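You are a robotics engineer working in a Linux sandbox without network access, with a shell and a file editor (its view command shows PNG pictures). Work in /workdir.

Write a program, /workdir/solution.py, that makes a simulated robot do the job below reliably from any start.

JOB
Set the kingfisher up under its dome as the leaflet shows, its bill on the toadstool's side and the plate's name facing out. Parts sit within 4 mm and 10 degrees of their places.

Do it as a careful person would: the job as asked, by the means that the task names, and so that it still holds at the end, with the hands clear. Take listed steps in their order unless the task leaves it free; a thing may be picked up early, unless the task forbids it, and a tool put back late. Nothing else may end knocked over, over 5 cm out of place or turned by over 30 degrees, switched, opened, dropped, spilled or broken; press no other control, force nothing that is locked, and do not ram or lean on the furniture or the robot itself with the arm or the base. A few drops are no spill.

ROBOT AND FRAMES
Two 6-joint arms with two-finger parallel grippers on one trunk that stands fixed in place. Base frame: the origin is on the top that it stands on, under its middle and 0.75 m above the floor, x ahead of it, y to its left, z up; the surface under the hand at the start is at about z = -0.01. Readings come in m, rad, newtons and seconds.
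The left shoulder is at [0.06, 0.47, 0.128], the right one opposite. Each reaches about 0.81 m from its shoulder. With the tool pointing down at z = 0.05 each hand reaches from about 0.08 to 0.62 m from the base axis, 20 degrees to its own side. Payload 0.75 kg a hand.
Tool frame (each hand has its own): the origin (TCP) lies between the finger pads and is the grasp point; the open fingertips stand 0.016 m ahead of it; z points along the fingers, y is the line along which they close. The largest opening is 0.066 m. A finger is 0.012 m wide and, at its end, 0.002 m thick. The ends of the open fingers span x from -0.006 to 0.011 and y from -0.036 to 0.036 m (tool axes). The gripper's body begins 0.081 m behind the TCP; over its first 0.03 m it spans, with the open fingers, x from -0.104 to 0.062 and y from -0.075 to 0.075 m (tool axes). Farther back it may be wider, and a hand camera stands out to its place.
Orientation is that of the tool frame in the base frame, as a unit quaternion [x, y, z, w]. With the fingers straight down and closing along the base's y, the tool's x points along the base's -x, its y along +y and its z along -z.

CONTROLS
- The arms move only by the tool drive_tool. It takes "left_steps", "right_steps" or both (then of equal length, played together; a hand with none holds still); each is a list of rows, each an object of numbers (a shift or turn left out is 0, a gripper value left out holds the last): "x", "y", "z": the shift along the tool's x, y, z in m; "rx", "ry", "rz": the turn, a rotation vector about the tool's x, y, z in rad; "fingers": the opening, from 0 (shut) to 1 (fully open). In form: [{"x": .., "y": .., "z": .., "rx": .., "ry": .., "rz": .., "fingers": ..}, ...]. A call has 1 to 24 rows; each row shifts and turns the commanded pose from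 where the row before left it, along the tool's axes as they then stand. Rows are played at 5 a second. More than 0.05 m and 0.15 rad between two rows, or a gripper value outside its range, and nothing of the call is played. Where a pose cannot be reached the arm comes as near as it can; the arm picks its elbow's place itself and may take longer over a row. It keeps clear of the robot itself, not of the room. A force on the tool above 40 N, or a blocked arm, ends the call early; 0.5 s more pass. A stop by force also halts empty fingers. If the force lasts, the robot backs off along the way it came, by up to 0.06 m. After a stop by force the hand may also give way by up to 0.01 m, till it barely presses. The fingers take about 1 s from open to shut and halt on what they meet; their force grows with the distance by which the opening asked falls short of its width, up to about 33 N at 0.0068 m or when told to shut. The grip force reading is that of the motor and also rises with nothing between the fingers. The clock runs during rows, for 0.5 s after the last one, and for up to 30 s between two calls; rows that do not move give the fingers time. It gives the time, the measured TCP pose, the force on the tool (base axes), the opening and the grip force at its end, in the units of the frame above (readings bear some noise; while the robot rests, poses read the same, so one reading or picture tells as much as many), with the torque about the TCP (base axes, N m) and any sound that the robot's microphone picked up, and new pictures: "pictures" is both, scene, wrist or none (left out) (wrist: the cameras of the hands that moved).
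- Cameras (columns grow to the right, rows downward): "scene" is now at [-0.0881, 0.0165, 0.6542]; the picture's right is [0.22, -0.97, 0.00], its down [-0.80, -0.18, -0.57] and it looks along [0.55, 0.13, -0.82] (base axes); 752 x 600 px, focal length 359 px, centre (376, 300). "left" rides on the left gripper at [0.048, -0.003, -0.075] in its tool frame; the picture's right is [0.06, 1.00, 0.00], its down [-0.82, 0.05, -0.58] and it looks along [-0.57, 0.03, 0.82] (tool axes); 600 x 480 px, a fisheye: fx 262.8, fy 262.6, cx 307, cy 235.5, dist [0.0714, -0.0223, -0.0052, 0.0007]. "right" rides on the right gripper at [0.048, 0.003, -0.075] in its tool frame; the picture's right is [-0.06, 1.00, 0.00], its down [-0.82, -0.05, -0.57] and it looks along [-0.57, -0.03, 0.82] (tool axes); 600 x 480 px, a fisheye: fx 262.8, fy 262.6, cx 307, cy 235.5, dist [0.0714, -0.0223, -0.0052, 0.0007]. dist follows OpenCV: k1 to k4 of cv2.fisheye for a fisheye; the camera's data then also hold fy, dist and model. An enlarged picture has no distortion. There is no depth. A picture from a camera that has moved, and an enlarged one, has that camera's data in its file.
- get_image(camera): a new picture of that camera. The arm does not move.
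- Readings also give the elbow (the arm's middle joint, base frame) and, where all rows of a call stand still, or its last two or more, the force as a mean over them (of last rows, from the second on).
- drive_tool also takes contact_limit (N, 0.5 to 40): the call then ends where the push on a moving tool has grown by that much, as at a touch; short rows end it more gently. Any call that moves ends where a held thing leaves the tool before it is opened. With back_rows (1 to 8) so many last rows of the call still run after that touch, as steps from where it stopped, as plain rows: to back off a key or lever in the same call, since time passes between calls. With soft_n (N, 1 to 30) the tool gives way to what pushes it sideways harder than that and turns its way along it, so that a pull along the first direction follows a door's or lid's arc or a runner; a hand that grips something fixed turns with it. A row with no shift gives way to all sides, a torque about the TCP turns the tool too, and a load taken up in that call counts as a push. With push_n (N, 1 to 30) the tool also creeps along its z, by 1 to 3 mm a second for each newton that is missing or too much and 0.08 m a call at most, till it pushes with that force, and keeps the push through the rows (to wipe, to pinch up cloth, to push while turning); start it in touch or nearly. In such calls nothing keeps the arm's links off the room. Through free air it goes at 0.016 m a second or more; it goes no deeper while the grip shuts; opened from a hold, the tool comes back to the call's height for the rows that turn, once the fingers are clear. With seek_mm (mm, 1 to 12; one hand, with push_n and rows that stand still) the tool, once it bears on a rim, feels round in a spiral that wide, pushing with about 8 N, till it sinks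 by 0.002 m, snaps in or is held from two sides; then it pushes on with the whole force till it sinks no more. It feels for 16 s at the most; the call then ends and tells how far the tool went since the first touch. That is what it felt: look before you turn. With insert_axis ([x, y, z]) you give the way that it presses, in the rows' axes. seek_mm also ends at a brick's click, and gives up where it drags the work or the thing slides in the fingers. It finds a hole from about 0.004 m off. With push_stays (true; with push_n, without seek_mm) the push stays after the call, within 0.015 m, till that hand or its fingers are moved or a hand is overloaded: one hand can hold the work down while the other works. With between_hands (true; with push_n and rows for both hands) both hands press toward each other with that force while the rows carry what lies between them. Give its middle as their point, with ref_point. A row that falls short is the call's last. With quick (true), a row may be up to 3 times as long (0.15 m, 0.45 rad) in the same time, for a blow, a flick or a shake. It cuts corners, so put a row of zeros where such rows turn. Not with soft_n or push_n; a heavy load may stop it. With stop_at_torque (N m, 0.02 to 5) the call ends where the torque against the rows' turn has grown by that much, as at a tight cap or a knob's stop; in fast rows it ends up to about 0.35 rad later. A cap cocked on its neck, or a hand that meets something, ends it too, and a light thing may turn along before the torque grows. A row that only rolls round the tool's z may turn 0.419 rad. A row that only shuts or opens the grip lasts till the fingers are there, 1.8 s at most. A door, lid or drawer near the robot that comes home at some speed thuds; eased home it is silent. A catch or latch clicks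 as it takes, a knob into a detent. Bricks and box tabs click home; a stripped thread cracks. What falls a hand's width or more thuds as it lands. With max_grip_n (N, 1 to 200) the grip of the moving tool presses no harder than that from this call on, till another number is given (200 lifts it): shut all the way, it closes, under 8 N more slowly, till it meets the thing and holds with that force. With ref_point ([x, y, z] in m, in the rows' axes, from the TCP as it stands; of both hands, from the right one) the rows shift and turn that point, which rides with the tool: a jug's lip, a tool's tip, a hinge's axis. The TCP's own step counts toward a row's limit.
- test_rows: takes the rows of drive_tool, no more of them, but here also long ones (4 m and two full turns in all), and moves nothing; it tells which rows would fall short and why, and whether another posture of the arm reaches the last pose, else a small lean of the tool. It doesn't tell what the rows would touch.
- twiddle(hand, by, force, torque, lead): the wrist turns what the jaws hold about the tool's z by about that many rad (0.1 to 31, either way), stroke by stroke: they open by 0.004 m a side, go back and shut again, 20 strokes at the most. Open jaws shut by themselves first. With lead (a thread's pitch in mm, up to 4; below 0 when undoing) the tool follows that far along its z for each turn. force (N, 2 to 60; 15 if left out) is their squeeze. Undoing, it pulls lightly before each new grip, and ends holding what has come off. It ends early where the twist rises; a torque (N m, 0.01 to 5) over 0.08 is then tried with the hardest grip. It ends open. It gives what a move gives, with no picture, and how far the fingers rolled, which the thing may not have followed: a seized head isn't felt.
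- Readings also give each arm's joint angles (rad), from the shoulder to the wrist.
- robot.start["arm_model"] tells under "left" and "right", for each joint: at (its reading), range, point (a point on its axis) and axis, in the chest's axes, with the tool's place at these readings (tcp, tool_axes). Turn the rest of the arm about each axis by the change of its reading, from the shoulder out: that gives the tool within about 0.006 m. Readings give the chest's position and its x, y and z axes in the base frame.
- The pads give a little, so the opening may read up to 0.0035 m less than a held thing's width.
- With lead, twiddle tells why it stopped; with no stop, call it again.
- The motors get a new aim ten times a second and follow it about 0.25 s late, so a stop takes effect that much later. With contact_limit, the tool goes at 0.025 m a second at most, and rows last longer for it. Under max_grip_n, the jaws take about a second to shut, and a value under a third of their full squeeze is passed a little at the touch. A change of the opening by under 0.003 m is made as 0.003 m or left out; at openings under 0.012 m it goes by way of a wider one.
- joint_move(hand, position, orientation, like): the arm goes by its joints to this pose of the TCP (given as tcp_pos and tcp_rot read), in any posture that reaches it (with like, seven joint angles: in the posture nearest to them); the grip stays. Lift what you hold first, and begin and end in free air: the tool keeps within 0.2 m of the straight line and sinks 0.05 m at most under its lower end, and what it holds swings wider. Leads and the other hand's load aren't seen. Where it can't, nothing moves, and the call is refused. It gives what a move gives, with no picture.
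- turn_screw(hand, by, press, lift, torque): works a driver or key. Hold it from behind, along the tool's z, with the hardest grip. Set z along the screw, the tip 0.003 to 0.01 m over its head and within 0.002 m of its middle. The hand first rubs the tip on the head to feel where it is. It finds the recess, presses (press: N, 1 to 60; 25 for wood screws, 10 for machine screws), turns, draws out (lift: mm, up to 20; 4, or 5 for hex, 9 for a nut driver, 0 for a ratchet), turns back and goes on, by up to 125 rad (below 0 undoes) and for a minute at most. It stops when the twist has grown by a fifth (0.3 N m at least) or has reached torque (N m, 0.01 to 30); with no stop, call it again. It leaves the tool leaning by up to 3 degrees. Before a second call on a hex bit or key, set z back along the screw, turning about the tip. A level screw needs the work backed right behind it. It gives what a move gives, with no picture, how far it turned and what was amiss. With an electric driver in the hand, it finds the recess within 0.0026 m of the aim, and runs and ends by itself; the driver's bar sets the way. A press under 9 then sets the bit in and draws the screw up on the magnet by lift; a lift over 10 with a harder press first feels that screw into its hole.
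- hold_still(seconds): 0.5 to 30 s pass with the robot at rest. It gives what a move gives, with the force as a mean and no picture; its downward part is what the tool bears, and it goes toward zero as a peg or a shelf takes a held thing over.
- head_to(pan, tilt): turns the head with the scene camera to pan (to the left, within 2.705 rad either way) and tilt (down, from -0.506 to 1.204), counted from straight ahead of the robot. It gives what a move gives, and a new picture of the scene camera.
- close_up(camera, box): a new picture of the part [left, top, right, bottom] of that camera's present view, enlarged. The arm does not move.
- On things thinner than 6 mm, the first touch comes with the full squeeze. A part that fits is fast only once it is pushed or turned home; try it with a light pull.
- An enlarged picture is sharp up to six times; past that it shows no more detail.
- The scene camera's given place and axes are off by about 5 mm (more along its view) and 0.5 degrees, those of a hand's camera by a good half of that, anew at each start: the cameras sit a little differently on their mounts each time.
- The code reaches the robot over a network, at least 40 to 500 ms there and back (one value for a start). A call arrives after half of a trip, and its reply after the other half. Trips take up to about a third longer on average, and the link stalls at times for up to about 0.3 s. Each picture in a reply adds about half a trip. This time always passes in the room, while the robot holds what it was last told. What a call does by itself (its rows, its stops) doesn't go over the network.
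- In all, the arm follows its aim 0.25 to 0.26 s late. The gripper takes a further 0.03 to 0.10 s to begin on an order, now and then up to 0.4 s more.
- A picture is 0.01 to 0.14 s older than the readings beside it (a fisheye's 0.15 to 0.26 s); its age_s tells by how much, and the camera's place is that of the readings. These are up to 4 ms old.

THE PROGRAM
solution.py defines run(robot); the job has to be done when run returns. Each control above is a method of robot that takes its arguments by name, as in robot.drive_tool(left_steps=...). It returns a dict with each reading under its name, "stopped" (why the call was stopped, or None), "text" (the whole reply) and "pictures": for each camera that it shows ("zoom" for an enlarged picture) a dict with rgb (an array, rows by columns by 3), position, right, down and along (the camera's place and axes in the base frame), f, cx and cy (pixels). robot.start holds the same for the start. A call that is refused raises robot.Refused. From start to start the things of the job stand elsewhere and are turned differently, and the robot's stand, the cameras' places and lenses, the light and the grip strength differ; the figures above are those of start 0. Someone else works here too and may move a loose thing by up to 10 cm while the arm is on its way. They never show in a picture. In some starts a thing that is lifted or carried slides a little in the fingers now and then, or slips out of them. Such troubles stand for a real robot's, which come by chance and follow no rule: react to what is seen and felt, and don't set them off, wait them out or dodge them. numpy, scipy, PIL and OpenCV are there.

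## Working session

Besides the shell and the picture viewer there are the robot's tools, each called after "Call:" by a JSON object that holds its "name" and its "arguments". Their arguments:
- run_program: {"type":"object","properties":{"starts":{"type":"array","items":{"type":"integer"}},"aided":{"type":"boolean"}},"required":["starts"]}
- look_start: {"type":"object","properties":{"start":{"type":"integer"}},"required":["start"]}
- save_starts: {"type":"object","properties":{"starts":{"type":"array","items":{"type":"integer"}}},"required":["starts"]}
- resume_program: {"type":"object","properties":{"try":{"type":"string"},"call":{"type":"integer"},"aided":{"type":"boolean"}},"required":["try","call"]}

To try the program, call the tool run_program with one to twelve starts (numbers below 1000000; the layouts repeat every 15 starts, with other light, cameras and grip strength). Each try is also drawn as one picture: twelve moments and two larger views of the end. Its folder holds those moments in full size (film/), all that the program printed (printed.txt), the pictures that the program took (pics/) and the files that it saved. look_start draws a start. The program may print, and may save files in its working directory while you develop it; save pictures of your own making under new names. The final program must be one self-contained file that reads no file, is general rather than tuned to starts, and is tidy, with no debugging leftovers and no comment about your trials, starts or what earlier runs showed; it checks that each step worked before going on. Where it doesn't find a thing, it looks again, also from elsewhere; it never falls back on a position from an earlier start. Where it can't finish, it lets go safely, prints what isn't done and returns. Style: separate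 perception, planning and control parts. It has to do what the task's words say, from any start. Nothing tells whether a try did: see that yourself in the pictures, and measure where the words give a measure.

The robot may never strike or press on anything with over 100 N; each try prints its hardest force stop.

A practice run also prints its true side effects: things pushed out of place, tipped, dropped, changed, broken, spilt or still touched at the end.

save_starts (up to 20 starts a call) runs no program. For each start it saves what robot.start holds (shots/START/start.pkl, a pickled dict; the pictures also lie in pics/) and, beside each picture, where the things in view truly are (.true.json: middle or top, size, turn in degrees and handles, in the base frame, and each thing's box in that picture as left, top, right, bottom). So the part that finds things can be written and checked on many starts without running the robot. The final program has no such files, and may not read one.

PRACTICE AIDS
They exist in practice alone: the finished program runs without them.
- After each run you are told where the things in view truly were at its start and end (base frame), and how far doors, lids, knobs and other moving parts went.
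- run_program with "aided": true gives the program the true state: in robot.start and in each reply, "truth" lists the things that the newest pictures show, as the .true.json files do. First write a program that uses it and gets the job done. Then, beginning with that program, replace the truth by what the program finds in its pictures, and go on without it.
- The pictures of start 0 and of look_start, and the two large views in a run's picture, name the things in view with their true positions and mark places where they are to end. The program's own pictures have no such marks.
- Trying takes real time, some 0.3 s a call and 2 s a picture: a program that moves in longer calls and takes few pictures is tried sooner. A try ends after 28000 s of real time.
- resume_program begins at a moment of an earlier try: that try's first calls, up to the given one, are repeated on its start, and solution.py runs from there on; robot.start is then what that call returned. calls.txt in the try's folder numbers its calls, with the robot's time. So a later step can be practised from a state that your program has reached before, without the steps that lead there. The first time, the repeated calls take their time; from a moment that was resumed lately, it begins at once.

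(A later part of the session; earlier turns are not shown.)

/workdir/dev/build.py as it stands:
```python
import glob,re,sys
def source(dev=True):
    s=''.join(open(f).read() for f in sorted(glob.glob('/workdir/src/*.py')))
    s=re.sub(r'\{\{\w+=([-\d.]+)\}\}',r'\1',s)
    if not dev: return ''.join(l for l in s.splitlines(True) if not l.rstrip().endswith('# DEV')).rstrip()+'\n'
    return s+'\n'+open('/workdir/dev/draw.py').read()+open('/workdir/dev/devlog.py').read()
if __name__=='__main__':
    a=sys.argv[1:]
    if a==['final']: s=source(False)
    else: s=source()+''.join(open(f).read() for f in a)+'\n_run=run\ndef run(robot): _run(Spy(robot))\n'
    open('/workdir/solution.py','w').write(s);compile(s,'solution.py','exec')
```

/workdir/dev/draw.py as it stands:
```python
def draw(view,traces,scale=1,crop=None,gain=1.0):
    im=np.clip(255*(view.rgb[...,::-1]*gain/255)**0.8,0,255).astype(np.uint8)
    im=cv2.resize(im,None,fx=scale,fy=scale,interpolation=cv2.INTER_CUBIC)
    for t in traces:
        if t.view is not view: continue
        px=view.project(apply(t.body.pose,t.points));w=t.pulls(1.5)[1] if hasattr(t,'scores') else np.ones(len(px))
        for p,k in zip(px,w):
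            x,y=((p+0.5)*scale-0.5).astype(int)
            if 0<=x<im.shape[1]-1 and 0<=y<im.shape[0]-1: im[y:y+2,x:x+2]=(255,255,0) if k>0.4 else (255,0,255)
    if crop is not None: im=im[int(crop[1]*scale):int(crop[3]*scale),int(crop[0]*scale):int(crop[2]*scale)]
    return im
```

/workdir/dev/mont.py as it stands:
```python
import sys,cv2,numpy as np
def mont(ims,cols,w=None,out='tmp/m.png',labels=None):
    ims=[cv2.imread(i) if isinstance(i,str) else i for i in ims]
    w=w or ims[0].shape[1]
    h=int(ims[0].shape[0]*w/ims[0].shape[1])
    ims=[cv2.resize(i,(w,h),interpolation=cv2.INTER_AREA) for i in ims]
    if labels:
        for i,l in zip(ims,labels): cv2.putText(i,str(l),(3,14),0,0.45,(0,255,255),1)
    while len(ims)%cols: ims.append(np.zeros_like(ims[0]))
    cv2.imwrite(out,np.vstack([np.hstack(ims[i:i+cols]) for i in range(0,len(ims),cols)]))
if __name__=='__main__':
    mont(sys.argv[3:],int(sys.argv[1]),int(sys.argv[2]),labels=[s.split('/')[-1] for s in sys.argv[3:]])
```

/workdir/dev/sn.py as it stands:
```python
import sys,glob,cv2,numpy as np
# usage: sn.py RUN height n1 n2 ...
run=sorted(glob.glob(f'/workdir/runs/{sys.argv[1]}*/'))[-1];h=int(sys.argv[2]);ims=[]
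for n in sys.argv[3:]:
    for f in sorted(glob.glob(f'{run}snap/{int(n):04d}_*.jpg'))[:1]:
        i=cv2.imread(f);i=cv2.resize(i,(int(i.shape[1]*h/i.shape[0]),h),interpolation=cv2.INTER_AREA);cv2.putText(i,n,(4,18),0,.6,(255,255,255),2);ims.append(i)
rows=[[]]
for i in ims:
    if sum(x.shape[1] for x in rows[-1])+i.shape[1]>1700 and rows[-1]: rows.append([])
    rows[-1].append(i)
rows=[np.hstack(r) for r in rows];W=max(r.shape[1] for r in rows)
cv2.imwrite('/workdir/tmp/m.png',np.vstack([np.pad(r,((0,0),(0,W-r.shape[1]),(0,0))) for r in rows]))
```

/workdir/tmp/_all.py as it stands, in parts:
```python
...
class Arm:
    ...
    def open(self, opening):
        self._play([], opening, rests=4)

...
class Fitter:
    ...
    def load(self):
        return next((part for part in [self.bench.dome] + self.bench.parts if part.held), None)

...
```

```bash
cd /workdir && dev/ev 029; dev/slides 029 | grep '\[' | sed 's/ [0-9]*:toadstool\[[^]]*\][PH]z[0-9]*//g' | grep '\['
```

```text
43:|202 plate l12 #0.16 t20  <218:stopped in row 6 (left hand): the held thing left the tool; the >
44:
45:
46:
47:|298 dome l12 #0.16 t-45  <304:the dome is not where it was>
48:|158 bird l12 #0.17 t20 lvlllvlvv+
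49:|259 dome r12 #0.30 t-55 lvv+
50:
51:
52:|194 plate l12 #0.50 t10  <207:stopped in row 6 (left hand): the held thing left the tool; the > (218:survey failed) (226:survey failed) (234:survey failed) (242:survey failed) <250:the plate is not to be seen> (259:survey failed) (267:survey failed) (275:survey failed) (283:survey failed) <291:the plate is not to be seen> (300:survey failed) (308:survey failed) (316:survey failed) (324:survey failed) <332:the plate is not to be seen> (341:survey failed) (349:survey failed) (357:survey failed) (365:survey failed) <373:the plate is not to be seen> (382:survey failed) (390:survey failed) (398:survey failed) (406:survey failed) <414:the plate is not to be seen> (423:survey failed) (431:survey failed) (439:survey failed) (447:survey failed) <455:the plate is not to be seen> (464:survey failed) (472:survey failed) (480:survey failed) (488:survey failed) <496:the plate is not to be seen>
53:
54:|232 dome l12 #0.19 t-45  <238:the dome is not where it was>
029_start52 jump 26mm 4deg  32:stump[-0.2 -0.1 7.2]Hz96
029_start53 jump 17mm 8deg  99:bulrush[ 1.2 0.1 -2.9]Pz20
```

```bash
cd /workdir && W=260 dev/lg 029_start52 203 218 | grep -v "leaflet\|plinth \|groundwork" | head -9; W=200 dev/lg 029_start43 214 240 | grep -v "leaflet\|plinth \|groundwork" | head -7;  python3 dev/sn.py 029_start52 380 205 215
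```

```text
203 plate sup [85 83] [75 -0 -0.2 0.1 0.3 0.2] held [0.3 -0.2 11.1] [-12.5 2.6 13.7 -2 -1 1.2] 65.30 [-0 -2 4]
206 plate sup [85 84] [75.1 0.7 13.5 -1.1 0.3 0] held [0 -1 11.4] [-12.8 2.8 13.7 -1.9 -0.9 1.1] 45.10 [-1 0 -6]
206 seat plate 0.06 [-71.5 33.6 85.4 10.6 57 -80.9]
207 REPLY drive_tool {'stopped': 'stopped in row 6 (left hand): the held thing left the tool; the commanded pose is now the measured one', 'stopped in row 6 (left hand)': 'the held thing left the tool; the commanded pose is now the measured one'}
207 FAILURE the arm was stopped: stopped in row 6 (left hand): the held thing left the tool; the commanded pose is now the measured one
215 bird block [128.7 255.8 9.4 0.2 0 -81.9] [('bird block', 0.87)]
216 shows dome None 0.84 [249.2 -140.2 -16.4 -0.2 -0.3 0]
217 shows plate bird block 0.13 [138.8 181.4 6.7 10 -7.7 -81.9]
218 NOTE survey failed
214 plate sup [86 84] [75 -0.1 -0 1.4 -0.4 0.1] held [-0.8 0.6 11] [-3.7 3.7 -0.9 -1.4 -0.3 0.6] 65.50 [-0 -8 -3]
217 plate sup [86 83] [74.7 -0.9 14.3 0.4 0.6 0.7] held [-0.1 0.1 11.5] [-3.4 1.9 -0.8 -1.5 -0.2 0.6] 45.20 [-0 -1 -5]
217 seat plate 0.06 [-76.5 38.3 79.1 21.2 58.5 -88.6]
218 REPLY drive_tool {'stopped': 'stopped in row 6 (left hand): the held thing left the tool; the commanded pose is now the measured one', 'stopped in row 6 (left hand)': 'the held thing left the tool
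218 FAILURE the arm was stopped: stopped in row 6 (left hand): the held thing left the tool; the commanded pose is now the measured one
227 bird block [121.3 216.7 22.7 0.4 -0.2 -102.8] [('bird block', 0.89)]
228 shows dome None 0.85 [233.5 -168.1 -1.9 -0.1 -0.6 -0]
```

View /workdir/tmp/m.png

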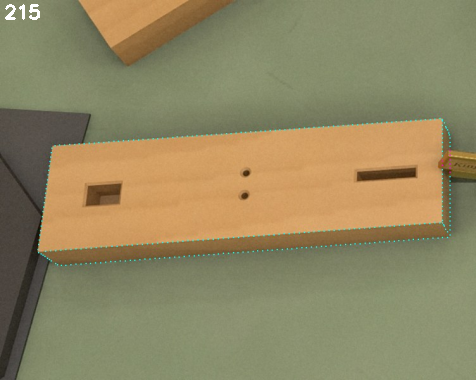

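```bash
cd /workdir && W=200 dev/lg 029_start43 229 232 | head -3; ls runs/029_start52/film | tr '\n' ' '; python3 - <<'EOF'
import cv2,glob
f=sorted(glob.glob('runs/029_start52/pics/*.png'));print(len(f),f[-3:])
EOF
python3 dev/sn.py 029_start52 400 217 241
```

```text
229 shows plate bird block 0.82 [104.9 143.6 21.5 -2 2.3 -102.7]
231 REPLY test_rows {'every row is in reach': ''}
231 grip plate left 12.00 0.17 [-86.1 15.8 111.6 9.1 50.7 -79] tilt 10.00
00_0s.png 01_148s.png 02_402s.png 03_445s.png 04_505s.png 05_540s.png 06_565s.png 07_599s.png 08_625s.png 09_643s.png 10_651s.png 11_669s.png 359 ['runs/029_start52/pics/531_zoom.png', 'runs/029_start52/pics/532_zoom.png', 'runs/029_start52/pics/533_zoom.png']
```

View /workdir/tmp/m.png

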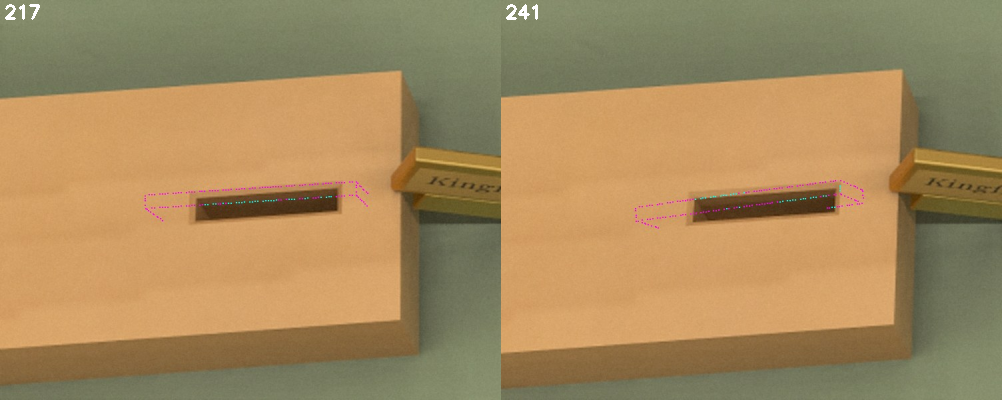

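```bash
cd /workdir && cat dev/devlog.py | head -60; cat dev/base.py; grep -n "^def " dev/draw.py; python3 -c "
import json;print(json.load(open('shots/0/pics/000_scene.true.json'))['things'][0])"
```

```text
import pickle as _pk, os as _os, time as _time
np.set_printoptions(suppress=True, precision=1, linewidth=220)
_LOG = None
def log(*a, level=1):
    global _LOG
    if _LOG is None: _LOG = open('log.txt', 'w')
    print(('' if level == 1 else '~') + f'[{_ST["n"]} {_ST["t"]:.0f}s]', *[f'{x:.2f}' if isinstance(x, float) else x for x in a], file=_LOG, flush=True)
_ST = dict(n=0, t=0.0, snap=0, truth=None)
class Spy:
    def __init__(s, robot): s._r = robot; s.start = robot.start; s.Refused = robot.Refused
    def __getattr__(s, name):
        def f(**k):
            _ST['n'] += 1
            r = getattr(s._r, name)(**k)
            _ST['t'] = r.get('t', _ST['t'])
            if r.get('truth'): _ST['truth'] = r['truth']
            extra = {a: b for a, b in r.items() if not a.startswith(('left_', 'right_', 'chest', 'head', 'left joints', 'right joints')) and a not in ('text', 't', 'pictures', 'truth', 'taken') and 'times;' not in a and b is not None}
            if extra: log('REPLY', name, extra)
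            return r
        return f
def snap(tag, views, traces, bodies=()):
    _os.makedirs('snap', exist_ok=True)
    n = f'snap/{_ST["n"]:04d}_{tag.replace(" ", "_")}'
    ims = [draw(v, traces) for v in views]
    cv2.imwrite(n + '.jpg', np.hstack([cv2.resize(i, (int(i.shape[1] * 600 / i.shape[0]), 600)) for i in ims]), [1, 88])
    _pk.dump(dict(views=[dict(jpg=cv2.imencode('.jpg', np.clip(v.rgb, 0, 255).astype(np.uint8), [1, 97, cv2.IMWRITE_JPEG_SAMPLING_FACTOR, cv2.IMWRITE_JPEG_SAMPLING_FACTOR_444])[1], f=v.f, cx=v.centre[0] + .5, cy=v.centre[1] + .5, pose=v.camera.pose, name=v.camera.name) for v in views],
                  bodies=[(b.name, b.pose) for b in bodies]), open(n + '.pkl', 'wb'))
def d6(a, b=np.eye(4)): d = difference(a, b); return np.r_[d[:3] / MM, d[3:] / DEG]
import glob,json,pickle,os,sys
sys.path.insert(0,'/workdir/dev')
from mont import mont
from build import source
open('/workdir/tmp/_all.py','w').write(source());exec(compile(source(),'/workdir/tmp/_all.py','exec'))
def log(*a,level=1): print(*a)
def snap(*a): pass
np.set_printoptions(suppress=True,precision=2,linewidth=200)
def loadpic(p):
    p=p.replace('.png','');j=json.load(open(p+'.json'));j['rgb']=cv2.imread(p+'.png')[...,::-1].copy();return j
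def campose(j):
    T=np.eye(4);T[:3,:3]=Rotation.from_matrix(np.c_[j['right'],j['down'],j['along']]).as_matrix();T[:3,3]=j['position'];return T
def loadview(p):
    j=loadpic(p);v=View(j,Body('cam',None,campose(j)));v.given=campose(j);v.path=p;return v
exec(open('/workdir/dev/draw.py').read())
def d6(a,b=np.eye(4)): d=difference(a,b);return np.r_[d[:3]/MM,d[3:]/DEG]
def loadsnap(p):
    d=pickle.load(open(glob.glob(p)[0],'rb'));vs=[]
    for v in d['views']:
        v['rgb']=cv2.imdecode(v['jpg'],1);vs.append(View(v,Body(v['name'],None,v['pose'])))
    return vs,d['bodies']
def raw(v,g=1): return np.clip(v.rgb[...,::-1]*g,0,255).astype(np.uint8)
1:def draw(view,traces,scale=1,crop=None,gain=1.0):
{'name': 'stump', 'centre': [0.17, 0.345, 0.023], 'size': [0.03, 0.03, 0.047], 'yaw': -101.0, 'tilt': 0, 'foot_top_z': [-0.001, 0.046], 'box': [230, 334, 252, 357]}
```

```bash
cd /workdir && ls && ls src dev && wc -l src/* solution.py && diff solution.py tmp/sol_029.py && echo same
```

```text
dev
pics
runs
shots
solution.py
src
start0
tmp
dev:
base.py
build.py
devlog.py
draw.py
ev
exlib.py
exp1.py
exp2.py
exp3.py
exp4.py
exp5.py
hl.py
ins
kin0.py
lg
lint.py
mock.py
mont.py
pm.py
relook.py
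rl
slides
sm
sn.py
stuck
sub.py

src:
10_geom.py
20_shapes.py
25_models.py
30_track.py
35_search.py
40_eyes.py
45_bench.py
50_chain.py
55_plan.py
60_arm.py
70_job.py
   106 src/10_geom.py
   151 src/20_shapes.py
   149 src/25_models.py
   240 src/30_track.py
   190 src/35_search.py
   113 src/40_eyes.py
   215 src/45_bench.py
    64 src/50_chain.py
   263 src/55_plan.py
   114 src/60_arm.py
   289 src/70_job.py
  1937 solution.py
  3831 total
same
```

```bash
cd /workdir && cat src/70_job.py
```

```text
# ----------------------------------------------------------------------------
# Control: doing the steps
# ----------------------------------------------------------------------------

HEAD_TURNS = ((0.3, 0.1), (-0.3, 0.1), (0, -0.15), (0, 0))


class Fitter:
    """Takes each part from where it stands and sets it in its place."""

    def __init__(self, robot):
        self.bench = Bench(robot)
        self.planner = Planner(self.bench)
        self.arms = {hand: Arm(robot, hand) for hand in self.bench.hands}
        self.mishaps = (Failure, robot.Refused)
        self.hand = self.bench.hands[0]
        self.slidable = list(self.bench.blocks)

    @property
    def arm(self):
        return self.arms[self.hand]

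    @property
    def load(self):
        return next((part for part in [self.bench.dome] + self.bench.parts if part.held), None)

    def begin(self):
        """Lift both hands over whatever stands on the table, park them, and look round."""
        self.bench.find_walls()
        for hand in reversed(self.bench.hands):
            self.hand = hand
            self._travel(raised(hand.pose, max(ABOVE_ALL - hand.pose[2, 3], 0)))
            self.stand_back()
            self._calibrate()
        self._survey()

    def mount(self, step):
        """Do one step; after a mishap, look at everything afresh and go on from there."""
        trouble = None
        for _ in range(8):
            try:
                if trouble:
                    self._regroup(step)
                if not step.is_done():
                    if not step.part.held:
                        self._pick(step)
                    self._place(step)
                log("RESULT", step.part.name, step.is_done(), d6(inverse(step.host.pose @ step.seat) @ step.part.pose))  # DEV
                if step.is_done():
                    return
                raise Failure(f"the {step.part.name} does not stay in its place")
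            except self.mishaps as mishap:
                log("FAILURE", mishap)  # DEV
                trouble = mishap
        raise trouble

    def put_back(self, step):
        """Give up a held part: into the hole that it came from, or else onto the table."""
        part = step.part
        host, home = next(iter(part.homes.items()))
        if host is not None:
            with contextlib.suppress(*self.mishaps):
                self._place(Step(part, host, home, step.peg, step.grip))
        if part.held:
            pose = self.planner.resting_pose(self.hand, part)
            self._travel(raised(pose, 0.04))
            with contextlib.suppress(*self.mishaps):
                self.arm.move(pose, 3 * MM, free=False)
            part.ride_on(None)
            self.arm.open(step.grip.opening(20))

    def stand_back(self):
        """Draw the hand out of the work and take it out of the scene camera's view."""
        rest = self.planner.parking_pose(self.hand)
        if self.load is not None:
            rest = nudged(self.hand.pose, rest[:3, 3] - self.hand.pose[:3, 3], -UP * self.hand.joints[0])
        elif self.hand.pose[2, 3] < 0.24:
            self.arm.move(backed(self.hand.pose, 30 * MM), free=False)
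        self._travel(rest)
        self.arm.jump(self.arm.command)

    def _regroup(self, step):
        if step.part.held:
            self.arm.grip(step.grip.force)
            if not self._holds(step):
                step.part.ride_on(None)
        self.stand_back()
        if self.load is None:
            self.hand.local = IDENTITY
        self._survey(step.part)

    def _survey(self, doubted=None):
        """Survey the table; where that fails, turn the head and look again."""
        for turn in HEAD_TURNS:
            with contextlib.suppress(Failure):
                return self.bench.survey(doubted)
            log("NOTE survey failed")  # DEV
            self.bench.scene.turn(*turn)
        return self.bench.survey(doubted)

    def _calibrate(self):
        """Let the hand's camera find the fingers, before another background if need be."""
        for tilt in (-30, 0, -15):
            if self.hand.calibrate():
                return
            self.arm.jump(self.planner.parking_pose(self.hand, tilt))

    def _travel(self, goal, opening=None):
        route = self.planner.route(self.hand, goal, max(self.hand.opening, opening or 0), self.load)
        if route is None:
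            raise Failure("there is no clear way")
        self.arm.follow(route, 0.03 if self.load is None else 0.02)
        if opening is not None:
            self.arm.open(opening)

    def _holds(self, step):
        return self.hand.opening > 0.5 * step.grip.width * MM

    def _check_hold(self, step):
        if not self._holds(step):
            raise Failure(f"the {step.part.name} has slipped from the fingers")

    def _choose_grip(self, step, spare, worst=np.inf):
        """The best hand and hold that the robot's care for its own body allows, if there is one."""
        for cost, hand, hold in self.planner.grips(step)[:30]:
            pose = step.part.pose @ hold
            poses = [raised(pose, 0.16), backed(pose, HOVER), backed(pose, HOVER / 2), pose, raised(pose, 0.03),
                     raised(pose, 0.08)]
            if (cost < worst and self.arms[hand].can_pass(poses, spare)
                    and self.planner.route(hand, poses[1], FULL_OPENING, None)):
                log("grip", step.part.name.replace(" ", "_"), hand.name, spare / MM, cost, hand.posture_for(pose) / DEG, "tilt", np.arctan2(-hold[2, 0], -hold[2, 2]) / DEG)  # DEV
                return hand, hold
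        return None

    def _make_room(self, part):
        """Slide the block of a part that stands too close to the arm's own foot."""
        step = self.planner.making_room(part, self.hand)
        choice = self._choose_grip(step, 12 * MM)
        if choice is not None:
            self._take(step, *choice)
            self.slidable.remove(step.part)
            self.arm.move(step.seat @ inverse(step.part.pose) @ self.hand.pose, 3 * MM, free=False)
            step.part.pose = step.seat
            self.arm.open(FULL_OPENING)
            self.stand_back()
            self._survey()

    def _take(self, step, hand, hold):
        """Bring the fingers round a part under the eye of the hand's camera, and shut them."""
        part, grip, host = step.part, step.grip, step.part.rides_on or step.part
        if hand is not self.hand:
            self.stand_back()
            self.hand = hand
        self._travel(backed(part.pose @ hold, HOVER), grip.opening(20))
        self.bench.look(hand, part, host, search=True)
        self.arm.move(backed(part.pose @ hold, HOVER - 10 * MM), 15 * MM)
        self.arm.move(backed(part.pose @ hold, 28 * MM))
        self.bench.look(hand, part, host)
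        self.arm.settle(backed(part.pose @ hold, 22 * MM), PAD, 1.5 * MM)
        for _ in range(3):
            self.arm.settle(part.pose @ hold, PAD, 0.8 * MM)
            self.bench.look(hand, part, host)
            miss = length(apply(hand.pose, PAD) - apply(part.pose @ hold, PAD))
            if miss < 1.5 * MM:
                break
        if miss > 4 * MM:
            raise Failure(f"the fingers do not get round the {part.name}")
        self.arm.grip(grip.force)
        if abs(hand.opening / MM - grip.width) > 4:
            self.arm.open(grip.opening(20))
            raise Failure(f"the fingers missed the {part.name}")

    def _pick(self, step):
        part, host = step.part, step.part.rides_on or step.part
        self.arm.open(step.grip.opening(20))
        choice = self._choose_grip(step, 12 * MM, worst=0.5)
        if choice is None and host in self.slidable:
            self._make_room(part)
            self.arm.open(step.grip.opening(20))
        choice = choice or self._choose_grip(step, 12 * MM) or self._choose_grip(step, 0)
        if choice is None:
            raise Failure(f"there is no way to take the {part.name}")
        self._take(step, *choice)
        self._draw_out(step, host)

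    def _draw_out(self, step, host):
        """Lift the gripped part till it is seen to be clear of its hole, and step clear of its neighbours."""
        part, hand, clear = step.part, self.hand, step.part.pose[2, 3] + step.peg + 6 * MM
        part.ride_on(hand)
        for _ in range(4):
            self.arm.move(raised(hand.pose, clear - part.pose[2, 3]), 3 * MM, free=False)
            self._check_hold(step)
            if host is not part:
                self.bench.look(hand, part, host)
            if clear - part.pose[2, 3] < 3.5 * MM:
                break
        aside = self.planner.sidestep(hand, part)
        if aside is not None:
            self.arm.move(aside)

    def _place(self, step):
        part, hand = step.part, self.hand
        seat = part.homes[step.host] = self.planner.choose_seat(hand, step)
        self._travel(self._aim(step, seat, step.peg + 25 * MM, 0))
        self._watch(step, search=True)
        for _ in range(6):
            self._line_up(step, seat)
            if self._lower(step, seat):
                break
            self.arm.move(raised(hand.pose, 8 * MM), 3 * MM, free=False)
            self._watch(step, both=True)
        else:
            raise Failure(f"the {part.name} does not go in")
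        part.ride_on(step.host)
        self.arm.open(step.grip.opening(step.grip.play))
        self.arm.move(backed(hand.pose, 45 * MM))
        self.bench.look(hand, part, step.host)

    def _watch(self, step, search=False, both=False):
        self._check_hold(step)
        self.bench.look(self.hand, step.part, step.host, search, both)

    def _tip_over(self, step, seat):
        """Where the part's tip is, from where it would be with the part at home."""
        tip = UP * step.part.shape.corners[:, 2].min()
        return apply(inverse(step.host.pose @ seat) @ step.part.pose, tip) - tip

    def _aim(self, step, seat, height, slack):
        """The hand's pose with the part at a height over its seat; a lean within `slack` is left alone."""
        part, goal = step.part, step.host.pose @ seat @ pose_of(UP * height)
        if length(difference(goal, part.pose)[3:]) > slack:
            return goal @ inverse(part.local)
        tip = UP * part.shape.corners[:, 2].min()
        return nudged(self.hand.pose, apply(goal, tip) - apply(part.pose, tip))

    def _line_up(self, step, seat):
        """Come down by stages till the part's tip hovers just over the middle of its hole."""
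        for _ in range(9):
            clear = self._tip_over(step, seat)[2] - step.peg
            clear = 2.5 * MM if clear < 16 * MM else max(10 * MM, clear - 60 * MM)
            close = clear < 10 * MM
            tip = apply(step.part.local, UP * step.part.shape.corners[:, 2].min())
            self.arm.settle(self._aim(step, seat, step.peg + clear, 2 * DEG * close), tip,
                            0.65 * MM if close else 1.5 * MM)
            self._watch(step, both=close)
            miss = self._tip_over(step, seat)
            log("  line", clear / MM, miss / MM)  # DEV
            if close and length(miss[:2]) < 0.9 * MM:
                return

    def _lower(self, step, seat):
        """Ease the part down, toward each side in turn where it sticks on the hole's bevel; tell whether it is in."""
        miss, sides = self._tip_over(step, seat), list(ring(1.8 * MM, 0, 4))
        way = -UP * (miss[2] - step.peg + 4.5 * MM)
        while miss[2] > 1 * MM:
            self.arm.move(nudged(self.hand.pose, (step.host.pose @ seat)[:3, :3] @ way), 2 * MM, free=False)
            self._watch(step)
            before, miss = miss[2], self._tip_over(step, seat)
            log("  lower", miss / MM, "side" if way[2] == -2.5 * MM else "", way / MM)  # DEV
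            if miss[2] > step.peg - 1 * MM or length(miss[:2]) > 4.5 * MM:
                return False
            if miss[2] < before - 0.8 * MM:
                on_bevel = miss[2] > step.peg - 3.5 * MM
                way = -np.r_[miss[:2], 3.5 * MM] if on_bevel else -UP * min(miss[2] + 1 * MM, 8 * MM)
            elif miss[2] < 0.5 * step.peg or not sides:
                return miss[2] < 0.5 * step.peg
            else:
                way = sides.pop(np.argmin(np.dot(sides, miss))) - np.r_[miss[:2], 2.5 * MM]
        return True


def run(robot):
    fitter = Fitter(robot)
    steps = leaflet_steps(fitter.bench)
    try:
        fitter.begin()
        for step in steps:
            fitter.mount(step)
    except fitter.mishaps as mishap:
        print("Stopped:", mishap)
    try:
        for step in steps:
            if step.part.held:
                fitter.put_back(step)
        fitter.stand_back()
    except fitter.mishaps as mishap:
        print("The hand could not be drawn clear:", mishap)
    missing = [step.part.name for step in steps if not step.is_done()]
    print("Not mounted: " + ", ".join(missing) if missing else "The kingfisher stands under its dome.")
```

```bash
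cd /workdir && cat src/45_bench.py
```

```text
# ----------------------------------------------------------------------------
# Perception: everything on the table
# ----------------------------------------------------------------------------

SEEN = 0.42
PART_FOUND = 0.5
DOME_SEEN = 0.6
ACROSS_THE_VIEW = [(None, dict(x=span(40, 1.8), y=span(40, 1.8), z=span(8, 8), rz=span(5, 2.5)))]
KNOB_FIRST = [(1, dict(x=span(24, 0.8), y=span(24, 0.8), z=span(12, 4))),
              (None, dict(z=span(4.5, 1.5), rx=span(8, 0.4), ry=span(8, 0.4)))]


class Part(Body):
    """A thing to be mounted. It rides in a hand, or stands at one of its `homes`.

    These are its poses by host; the host None is the table.
    """

    def __init__(self, name, shape):
        super().__init__(name, shape)
        self.homes = {}
        self.last_support = 1.0

    @property
    def held(self):
        return isinstance(self.rides_on, Hand)

    def stand_on(self, host, home):
        self.rides_on, self.local, self.homes[host], self.last_support = host, home, home, 1.0
        return self

    def belief(self):
        if self.held:
            return Belief(self, 1.5, 3, pose_of(self.shape.centre))
        if self.shape.clear:
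            return Belief(self, 2.5, 2 if self.rides_on else 0.5, expected=self.homes[self.rides_on])
        return Belief(self, (0.06, 0.06, 2), (3, 3, 1), pose_of(-UP * 3 * MM), self.homes[self.rides_on])


class Bench:
    """Keeps the poses of all things, in the frame in which the scene camera sees them."""

    def __init__(self, robot):
        self.scene = Camera(robot, "scene")
        self.hands = [Hand(robot, side) for side in ("left", "right")]
        self.level, self.walls = -10 * MM, np.zeros((0, 3))
        self.trunk = [Body("mast", mast_shape(self.scene.pose[:3, 3]))]
        self.trunk += [Body("pedestal", pedestal_shape(), pose_of(hand.kinematics.shoulder * (1, 1, 0)))
                       for hand in self.hands]
        self.plinth = Body("plinth", plinth_shape())
        self.blocks = [Part("groundwork block", block_shape(85, 25)), Part("bird block", block_shape(105, 30))]
        self.leaflet = Body("leaflet", leaflet_shape())
        self.dome = Part("dome", dome_shape())

        def stocked(name, shape, block, x, lean=0):
            return Part(name, shape).stand_on(self.blocks[block], pose_of((x * MM, 0, 0), (0, lean * DEG, 0)))

        self.bulrushes = [stocked("bulrush", bulrush_shape(), 0, x) for x in (-60, 0)]
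        self.toadstool = stocked("toadstool", toadstool_shape(), 0, 60)
        self.stump = stocked("stump", stump_shape(), 1, -75)
        self.bird = stocked("bird", bird_shape(), 1, -0.5, lean=-4)
        self.plate = stocked("plate", plate_shape(), 1, 75)
        self.parts = [self.stump, *self.bulrushes, self.toadstool, self.bird, self.plate]

    def things(self):
        return [self.plinth, *self.blocks, self.leaflet, self.dome, *self.parts]

    def robot_bodies(self):
        return [body for hand in self.hands for body in hand.bodies()]

    def riders(self, host):
        return [part for part in self.parts if host in part.chain()[1:]]

    def find_walls(self):
        reached = np.vstack([apply(body.pose, body.shape.corners) for body in self.robot_bodies()])
        self.walls = search_walls(self.scene.whole_view(), self.level, reached)

    def survey(self, doubted=None):
        """Find everything afresh with the scene camera; a `doubted` part may have got anywhere."""
        whole = self.scene.whole_view()
        found = TopView(whole, self.level + 25 * MM).matches(plinth_pattern, 0.095, [yaw_of(self.plinth.pose)], 2)
        self._find_host(whole, self.plinth, [raised(pose, 5 * MM) for pose in found], np.arange(360))
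        self.level = self.plinth.pose[2, 3] + self.plinth.shape.corners[:, 2].min()
        top, taken = TopView(whole, self.level + 12 * MM), self.plinth
        for block in self.blocks:
            pattern = block_pattern(*block.shape.corners.max(0)[:2] / MM)
            found = top.matches(pattern, 0.14, np.arange(0, 180, 5) * DEG, 4)
            poses = [raised(pose, 12 * MM) for pose in found if length((pose - taken.pose)[:2, 3]) > 0.05]
            self._find_host(whole, block, [block.pose] + poses, np.array([0, 180]))
            taken = block
        found = TopView(whole, self.level).matches(leaflet_pattern, 0.27, np.arange(0, 360, 4) * DEG, 3)
        best_fit([whole], [self.leaflet], self.robot_bodies(), self.leaflet, found,
                 within((15, 15, 2), (0.3, 0.3, 4)), (12, 6, 3))
        log("leaflet", d6(self.leaflet.pose))  # DEV
        for part in [self.dome] + self.parts:
            if part.rides_on is None or (part is doubted and not part.held):
                self._find_part(whole, part)
        snap("whole", [whole], fit([whole], self.things(), self.robot_bodies(), [], (3,)), self.things() + self.robot_bodies())  # DEV

    def _find_host(self, whole, host, poses, yaws):
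        """Fit the plinth or a block, and the parts that stand in it."""
        riders, others = self.riders(host), self.robot_bodies()
        best_fit([whole], [host], others, host, poses, within((10, 10, 0.1), (0.01, 0.01, 5)), (10, 6, 3))
        corners = apply(host.pose, host.shape.corners)
        tallest = max([0] + [apply(rider.pose, rider.shape.corners)[:, 2].max() - host.pose[2, 3] for rider in riders])
        view = self.scene.view_of(np.vstack([corners, corners + UP * tallest * 0.8]))
        belief = Belief(host, (10, 10, 10 if host is self.plinth else 2), (0.5, 0.5, 3))
        fit([view], [host], others, [belief], (24, 12, 6, 3))
        best_fit([view], [host] + riders, others, host, search_yaws(view, host, riders, yaws) + [host.pose],
                 within(1, (0.1, 0.1, 4)), (16, 8, 4))
        fit([view], [host], riders + others, [Belief(host, 2, (0.3, 0.3, 1))], (4, 3))
        traces = fit([view], [host] + riders, others, [rider.belief() for rider in riders], (8, 4, 3))
        log(host.name, d6(host.pose), [(b.name, round(float(support(traces, b)), 2)) for b in [host] + riders])  # DEV
        snap(host.name, [view], traces, [host] + riders + others)  # DEV
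        if support(traces, host) < SEEN:
            raise Failure(f"the {host.name} is not to be seen")

    def _find_part(self, whole, part):
        """Find a part where it is believed to be, else in another of its homes, else anywhere on the table."""
        believed = part.rides_on, part.local
        homes = sorted(part.homes.items(), key=lambda home: home[0] is not part.rides_on)
        if any(self._shows(part.stand_on(*home)) for home in homes):
            return
        if part is self.dome:
            poses = search_dome(whole, part, self.level, self.things() + self.robot_bodies())
            if any(self._shows(part.stand_on(None, pose)) for pose in poses):
                return
        part.rides_on, part.local = believed
        if part.rides_on is None:
            raise Failure(f"the {part.name} is not to be seen")

    def _shows(self, part):
        view = self.scene.view_of(apply(part.pose, part.shape.corners), 15)
        part.last_support = self._refit_part([view], part, self.things() + self.robot_bodies())
        log("shows", part.name, part.rides_on and part.rides_on.name, part.last_support, d6(part.pose))  # DEV
        snap(part.name, [view], fit([view], [part], self.things() + self.robot_bodies(), [], (3,)), self.things() + self.robot_bodies())  # DEV
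        return part.last_support > (DOME_SEEN if part is self.dome else PART_FOUND)

    def look(self, hand, part, host, search=False, both=False):
        """Refit the hand against the host, and the part, in a new picture from the hand's camera.

        With `search` the hand may be far from where it is believed to be; with `both` the
        scene camera helps. A loose part is its own host.
        """
        ground, others = host.chain()[-1], self.things() + self.robot_bodies()
        marks = [ground] + [mark for mark in (self.stump, self.toadstool)
                            if mark.rides_on is ground and mark is not part]
        expected, before = hand.pose, [(body, body.local) for body in (hand, part, *marks)]
        around = apply(ground.pose, ground.shape.skin)
        around = around[length((around - part.pose[:3, 3])[:, :2]) < (0.25 if search else 0.08)]
        corners = apply(part.pose, part.shape.corners)
        views = [hand.camera.view_of(np.vstack([corners, around]), 30 if search else 8)]
        if both or (part in (self.bird, self.dome) and (part.held or ground is self.plinth)):
            views.append(self.scene.view_of(np.vstack([corners, apply(ground.pose, ground.shape.corners)])))
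            fit(views[1:], [ground], others, [Belief(ground, (2, 2, 0.05), (0.03, 0.03, 0.5))], (8, 4, 3))
        if part is self.dome and part.held:
            self._refit_hand(views[1], hand, [part], others, search)
        else:
            standing = [part] if ground in part.chain()[1:] else []
            self._refit_hand(views[0], hand, [part] if part is self.dome else marks + standing, others, search)
        beliefs = [Belief(hand, 3, 1)] + [mark.belief() for mark in marks[1:]]
        if part is not host:
            self._refit_part(views, part, others)
            beliefs.append(part.belief())
            marks = marks + [part]
        traces = fit(views, marks, others, beliefs, (6, 4, 3))
        part.last_support = support(traces, part)
        log(part.name, "sup", np.array([support(traces, x, v) * 100 for x in marks for v in views]).astype(int), d6(inverse(host.pose) @ part.pose), "held", d6(inverse(part.pose) @ hand.pose @ pose_of(PAD))[:3], d6(hand.local), round(hand.opening / MM, 1), hand.force.round())  # DEV
        snap(part.name, views, traces, others)  # DEV
        seen = support([trace for trace in traces if trace.body in marks])
        log("seen", seen, level=2)  # DEV
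        moved = seen < (DOME_SEEN if ground is self.dome else SEEN) or hand.is_far_from(expected)
        telling = views[-1:] if part is self.dome else views
        if moved or max(support(traces, part, view) for view in telling) < SEEN:
            for body, local in before:
                body.local = local
            part.last_support = 1.0
            raise Failure(f"the {(ground if moved else part).name} is not where it was")

    def _refit_hand(self, view, hand, marks, others, search):
        """Correct the hand's pose by things that a view shows; where they fit badly, search for each."""
        start, enough = hand.pose, 0.75 if self.dome in marks else 0.55
        if not search and best_fit([view], marks, others, hand, [start], within(4, 1.5), (14, 7, 4)) > enough:
            return
        hand.pose, poses = start, [start]
        for mark in marks:
            frame = view.camera.pose.copy()
            if mark is self.dome and view.camera is hand.camera:
                frame[:3, 3], stages = apply(mark.pose, UP * KNOB * MM), KNOB_FIRST
            else:
                frame[:3, 3], stages = mark.pose[:3, 3], ACROSS_THE_VIEW
            poses += search_near(view, mark, others, hand, frame, stages)
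        best_fit([view], marks, others, hand, poses, within(6, 2), (20, 10, 5, 3))

    def _refit_part(self, views, part, others):
        """Fit a part and return its support; if that has fallen, it may have slid, and is searched for."""
        start = part.pose
        found = best_fit(views, [part], others, part, [start], Part.belief, (6, 4, 3))
        if found > part.last_support - 0.05:
            return found
        if part.held and part is self.dome:
            ranges = dict(x=span(10, 2), z=span(10, 2), rx=span(2.25, 0.75), ry=span(9, 0.5))
        elif part.held:
            ranges = dict(x=span(10, 1), y=span(1, 1), z=span(14, 2), ry=span(21, 1.5))
        elif part is self.dome:
            ranges = dict(x=span(25, 0.7), y=span(25, 0.7))
        else:
            ranges = dict(z=span(10, 1), rx=span(9, 1), ry=span(9, 1))
        poses, part.pose = [start, part.pose], start
        frame = part.rides_on.pose @ pose_of(PAD) if part.held else start
        for view in views:
            poses += search_near(view, part, others, part, frame, [(None, ranges)])
        return best_fit(views, [part], others, part, poses, Part.belief, (6, 4, 3), toll=0.012)
```

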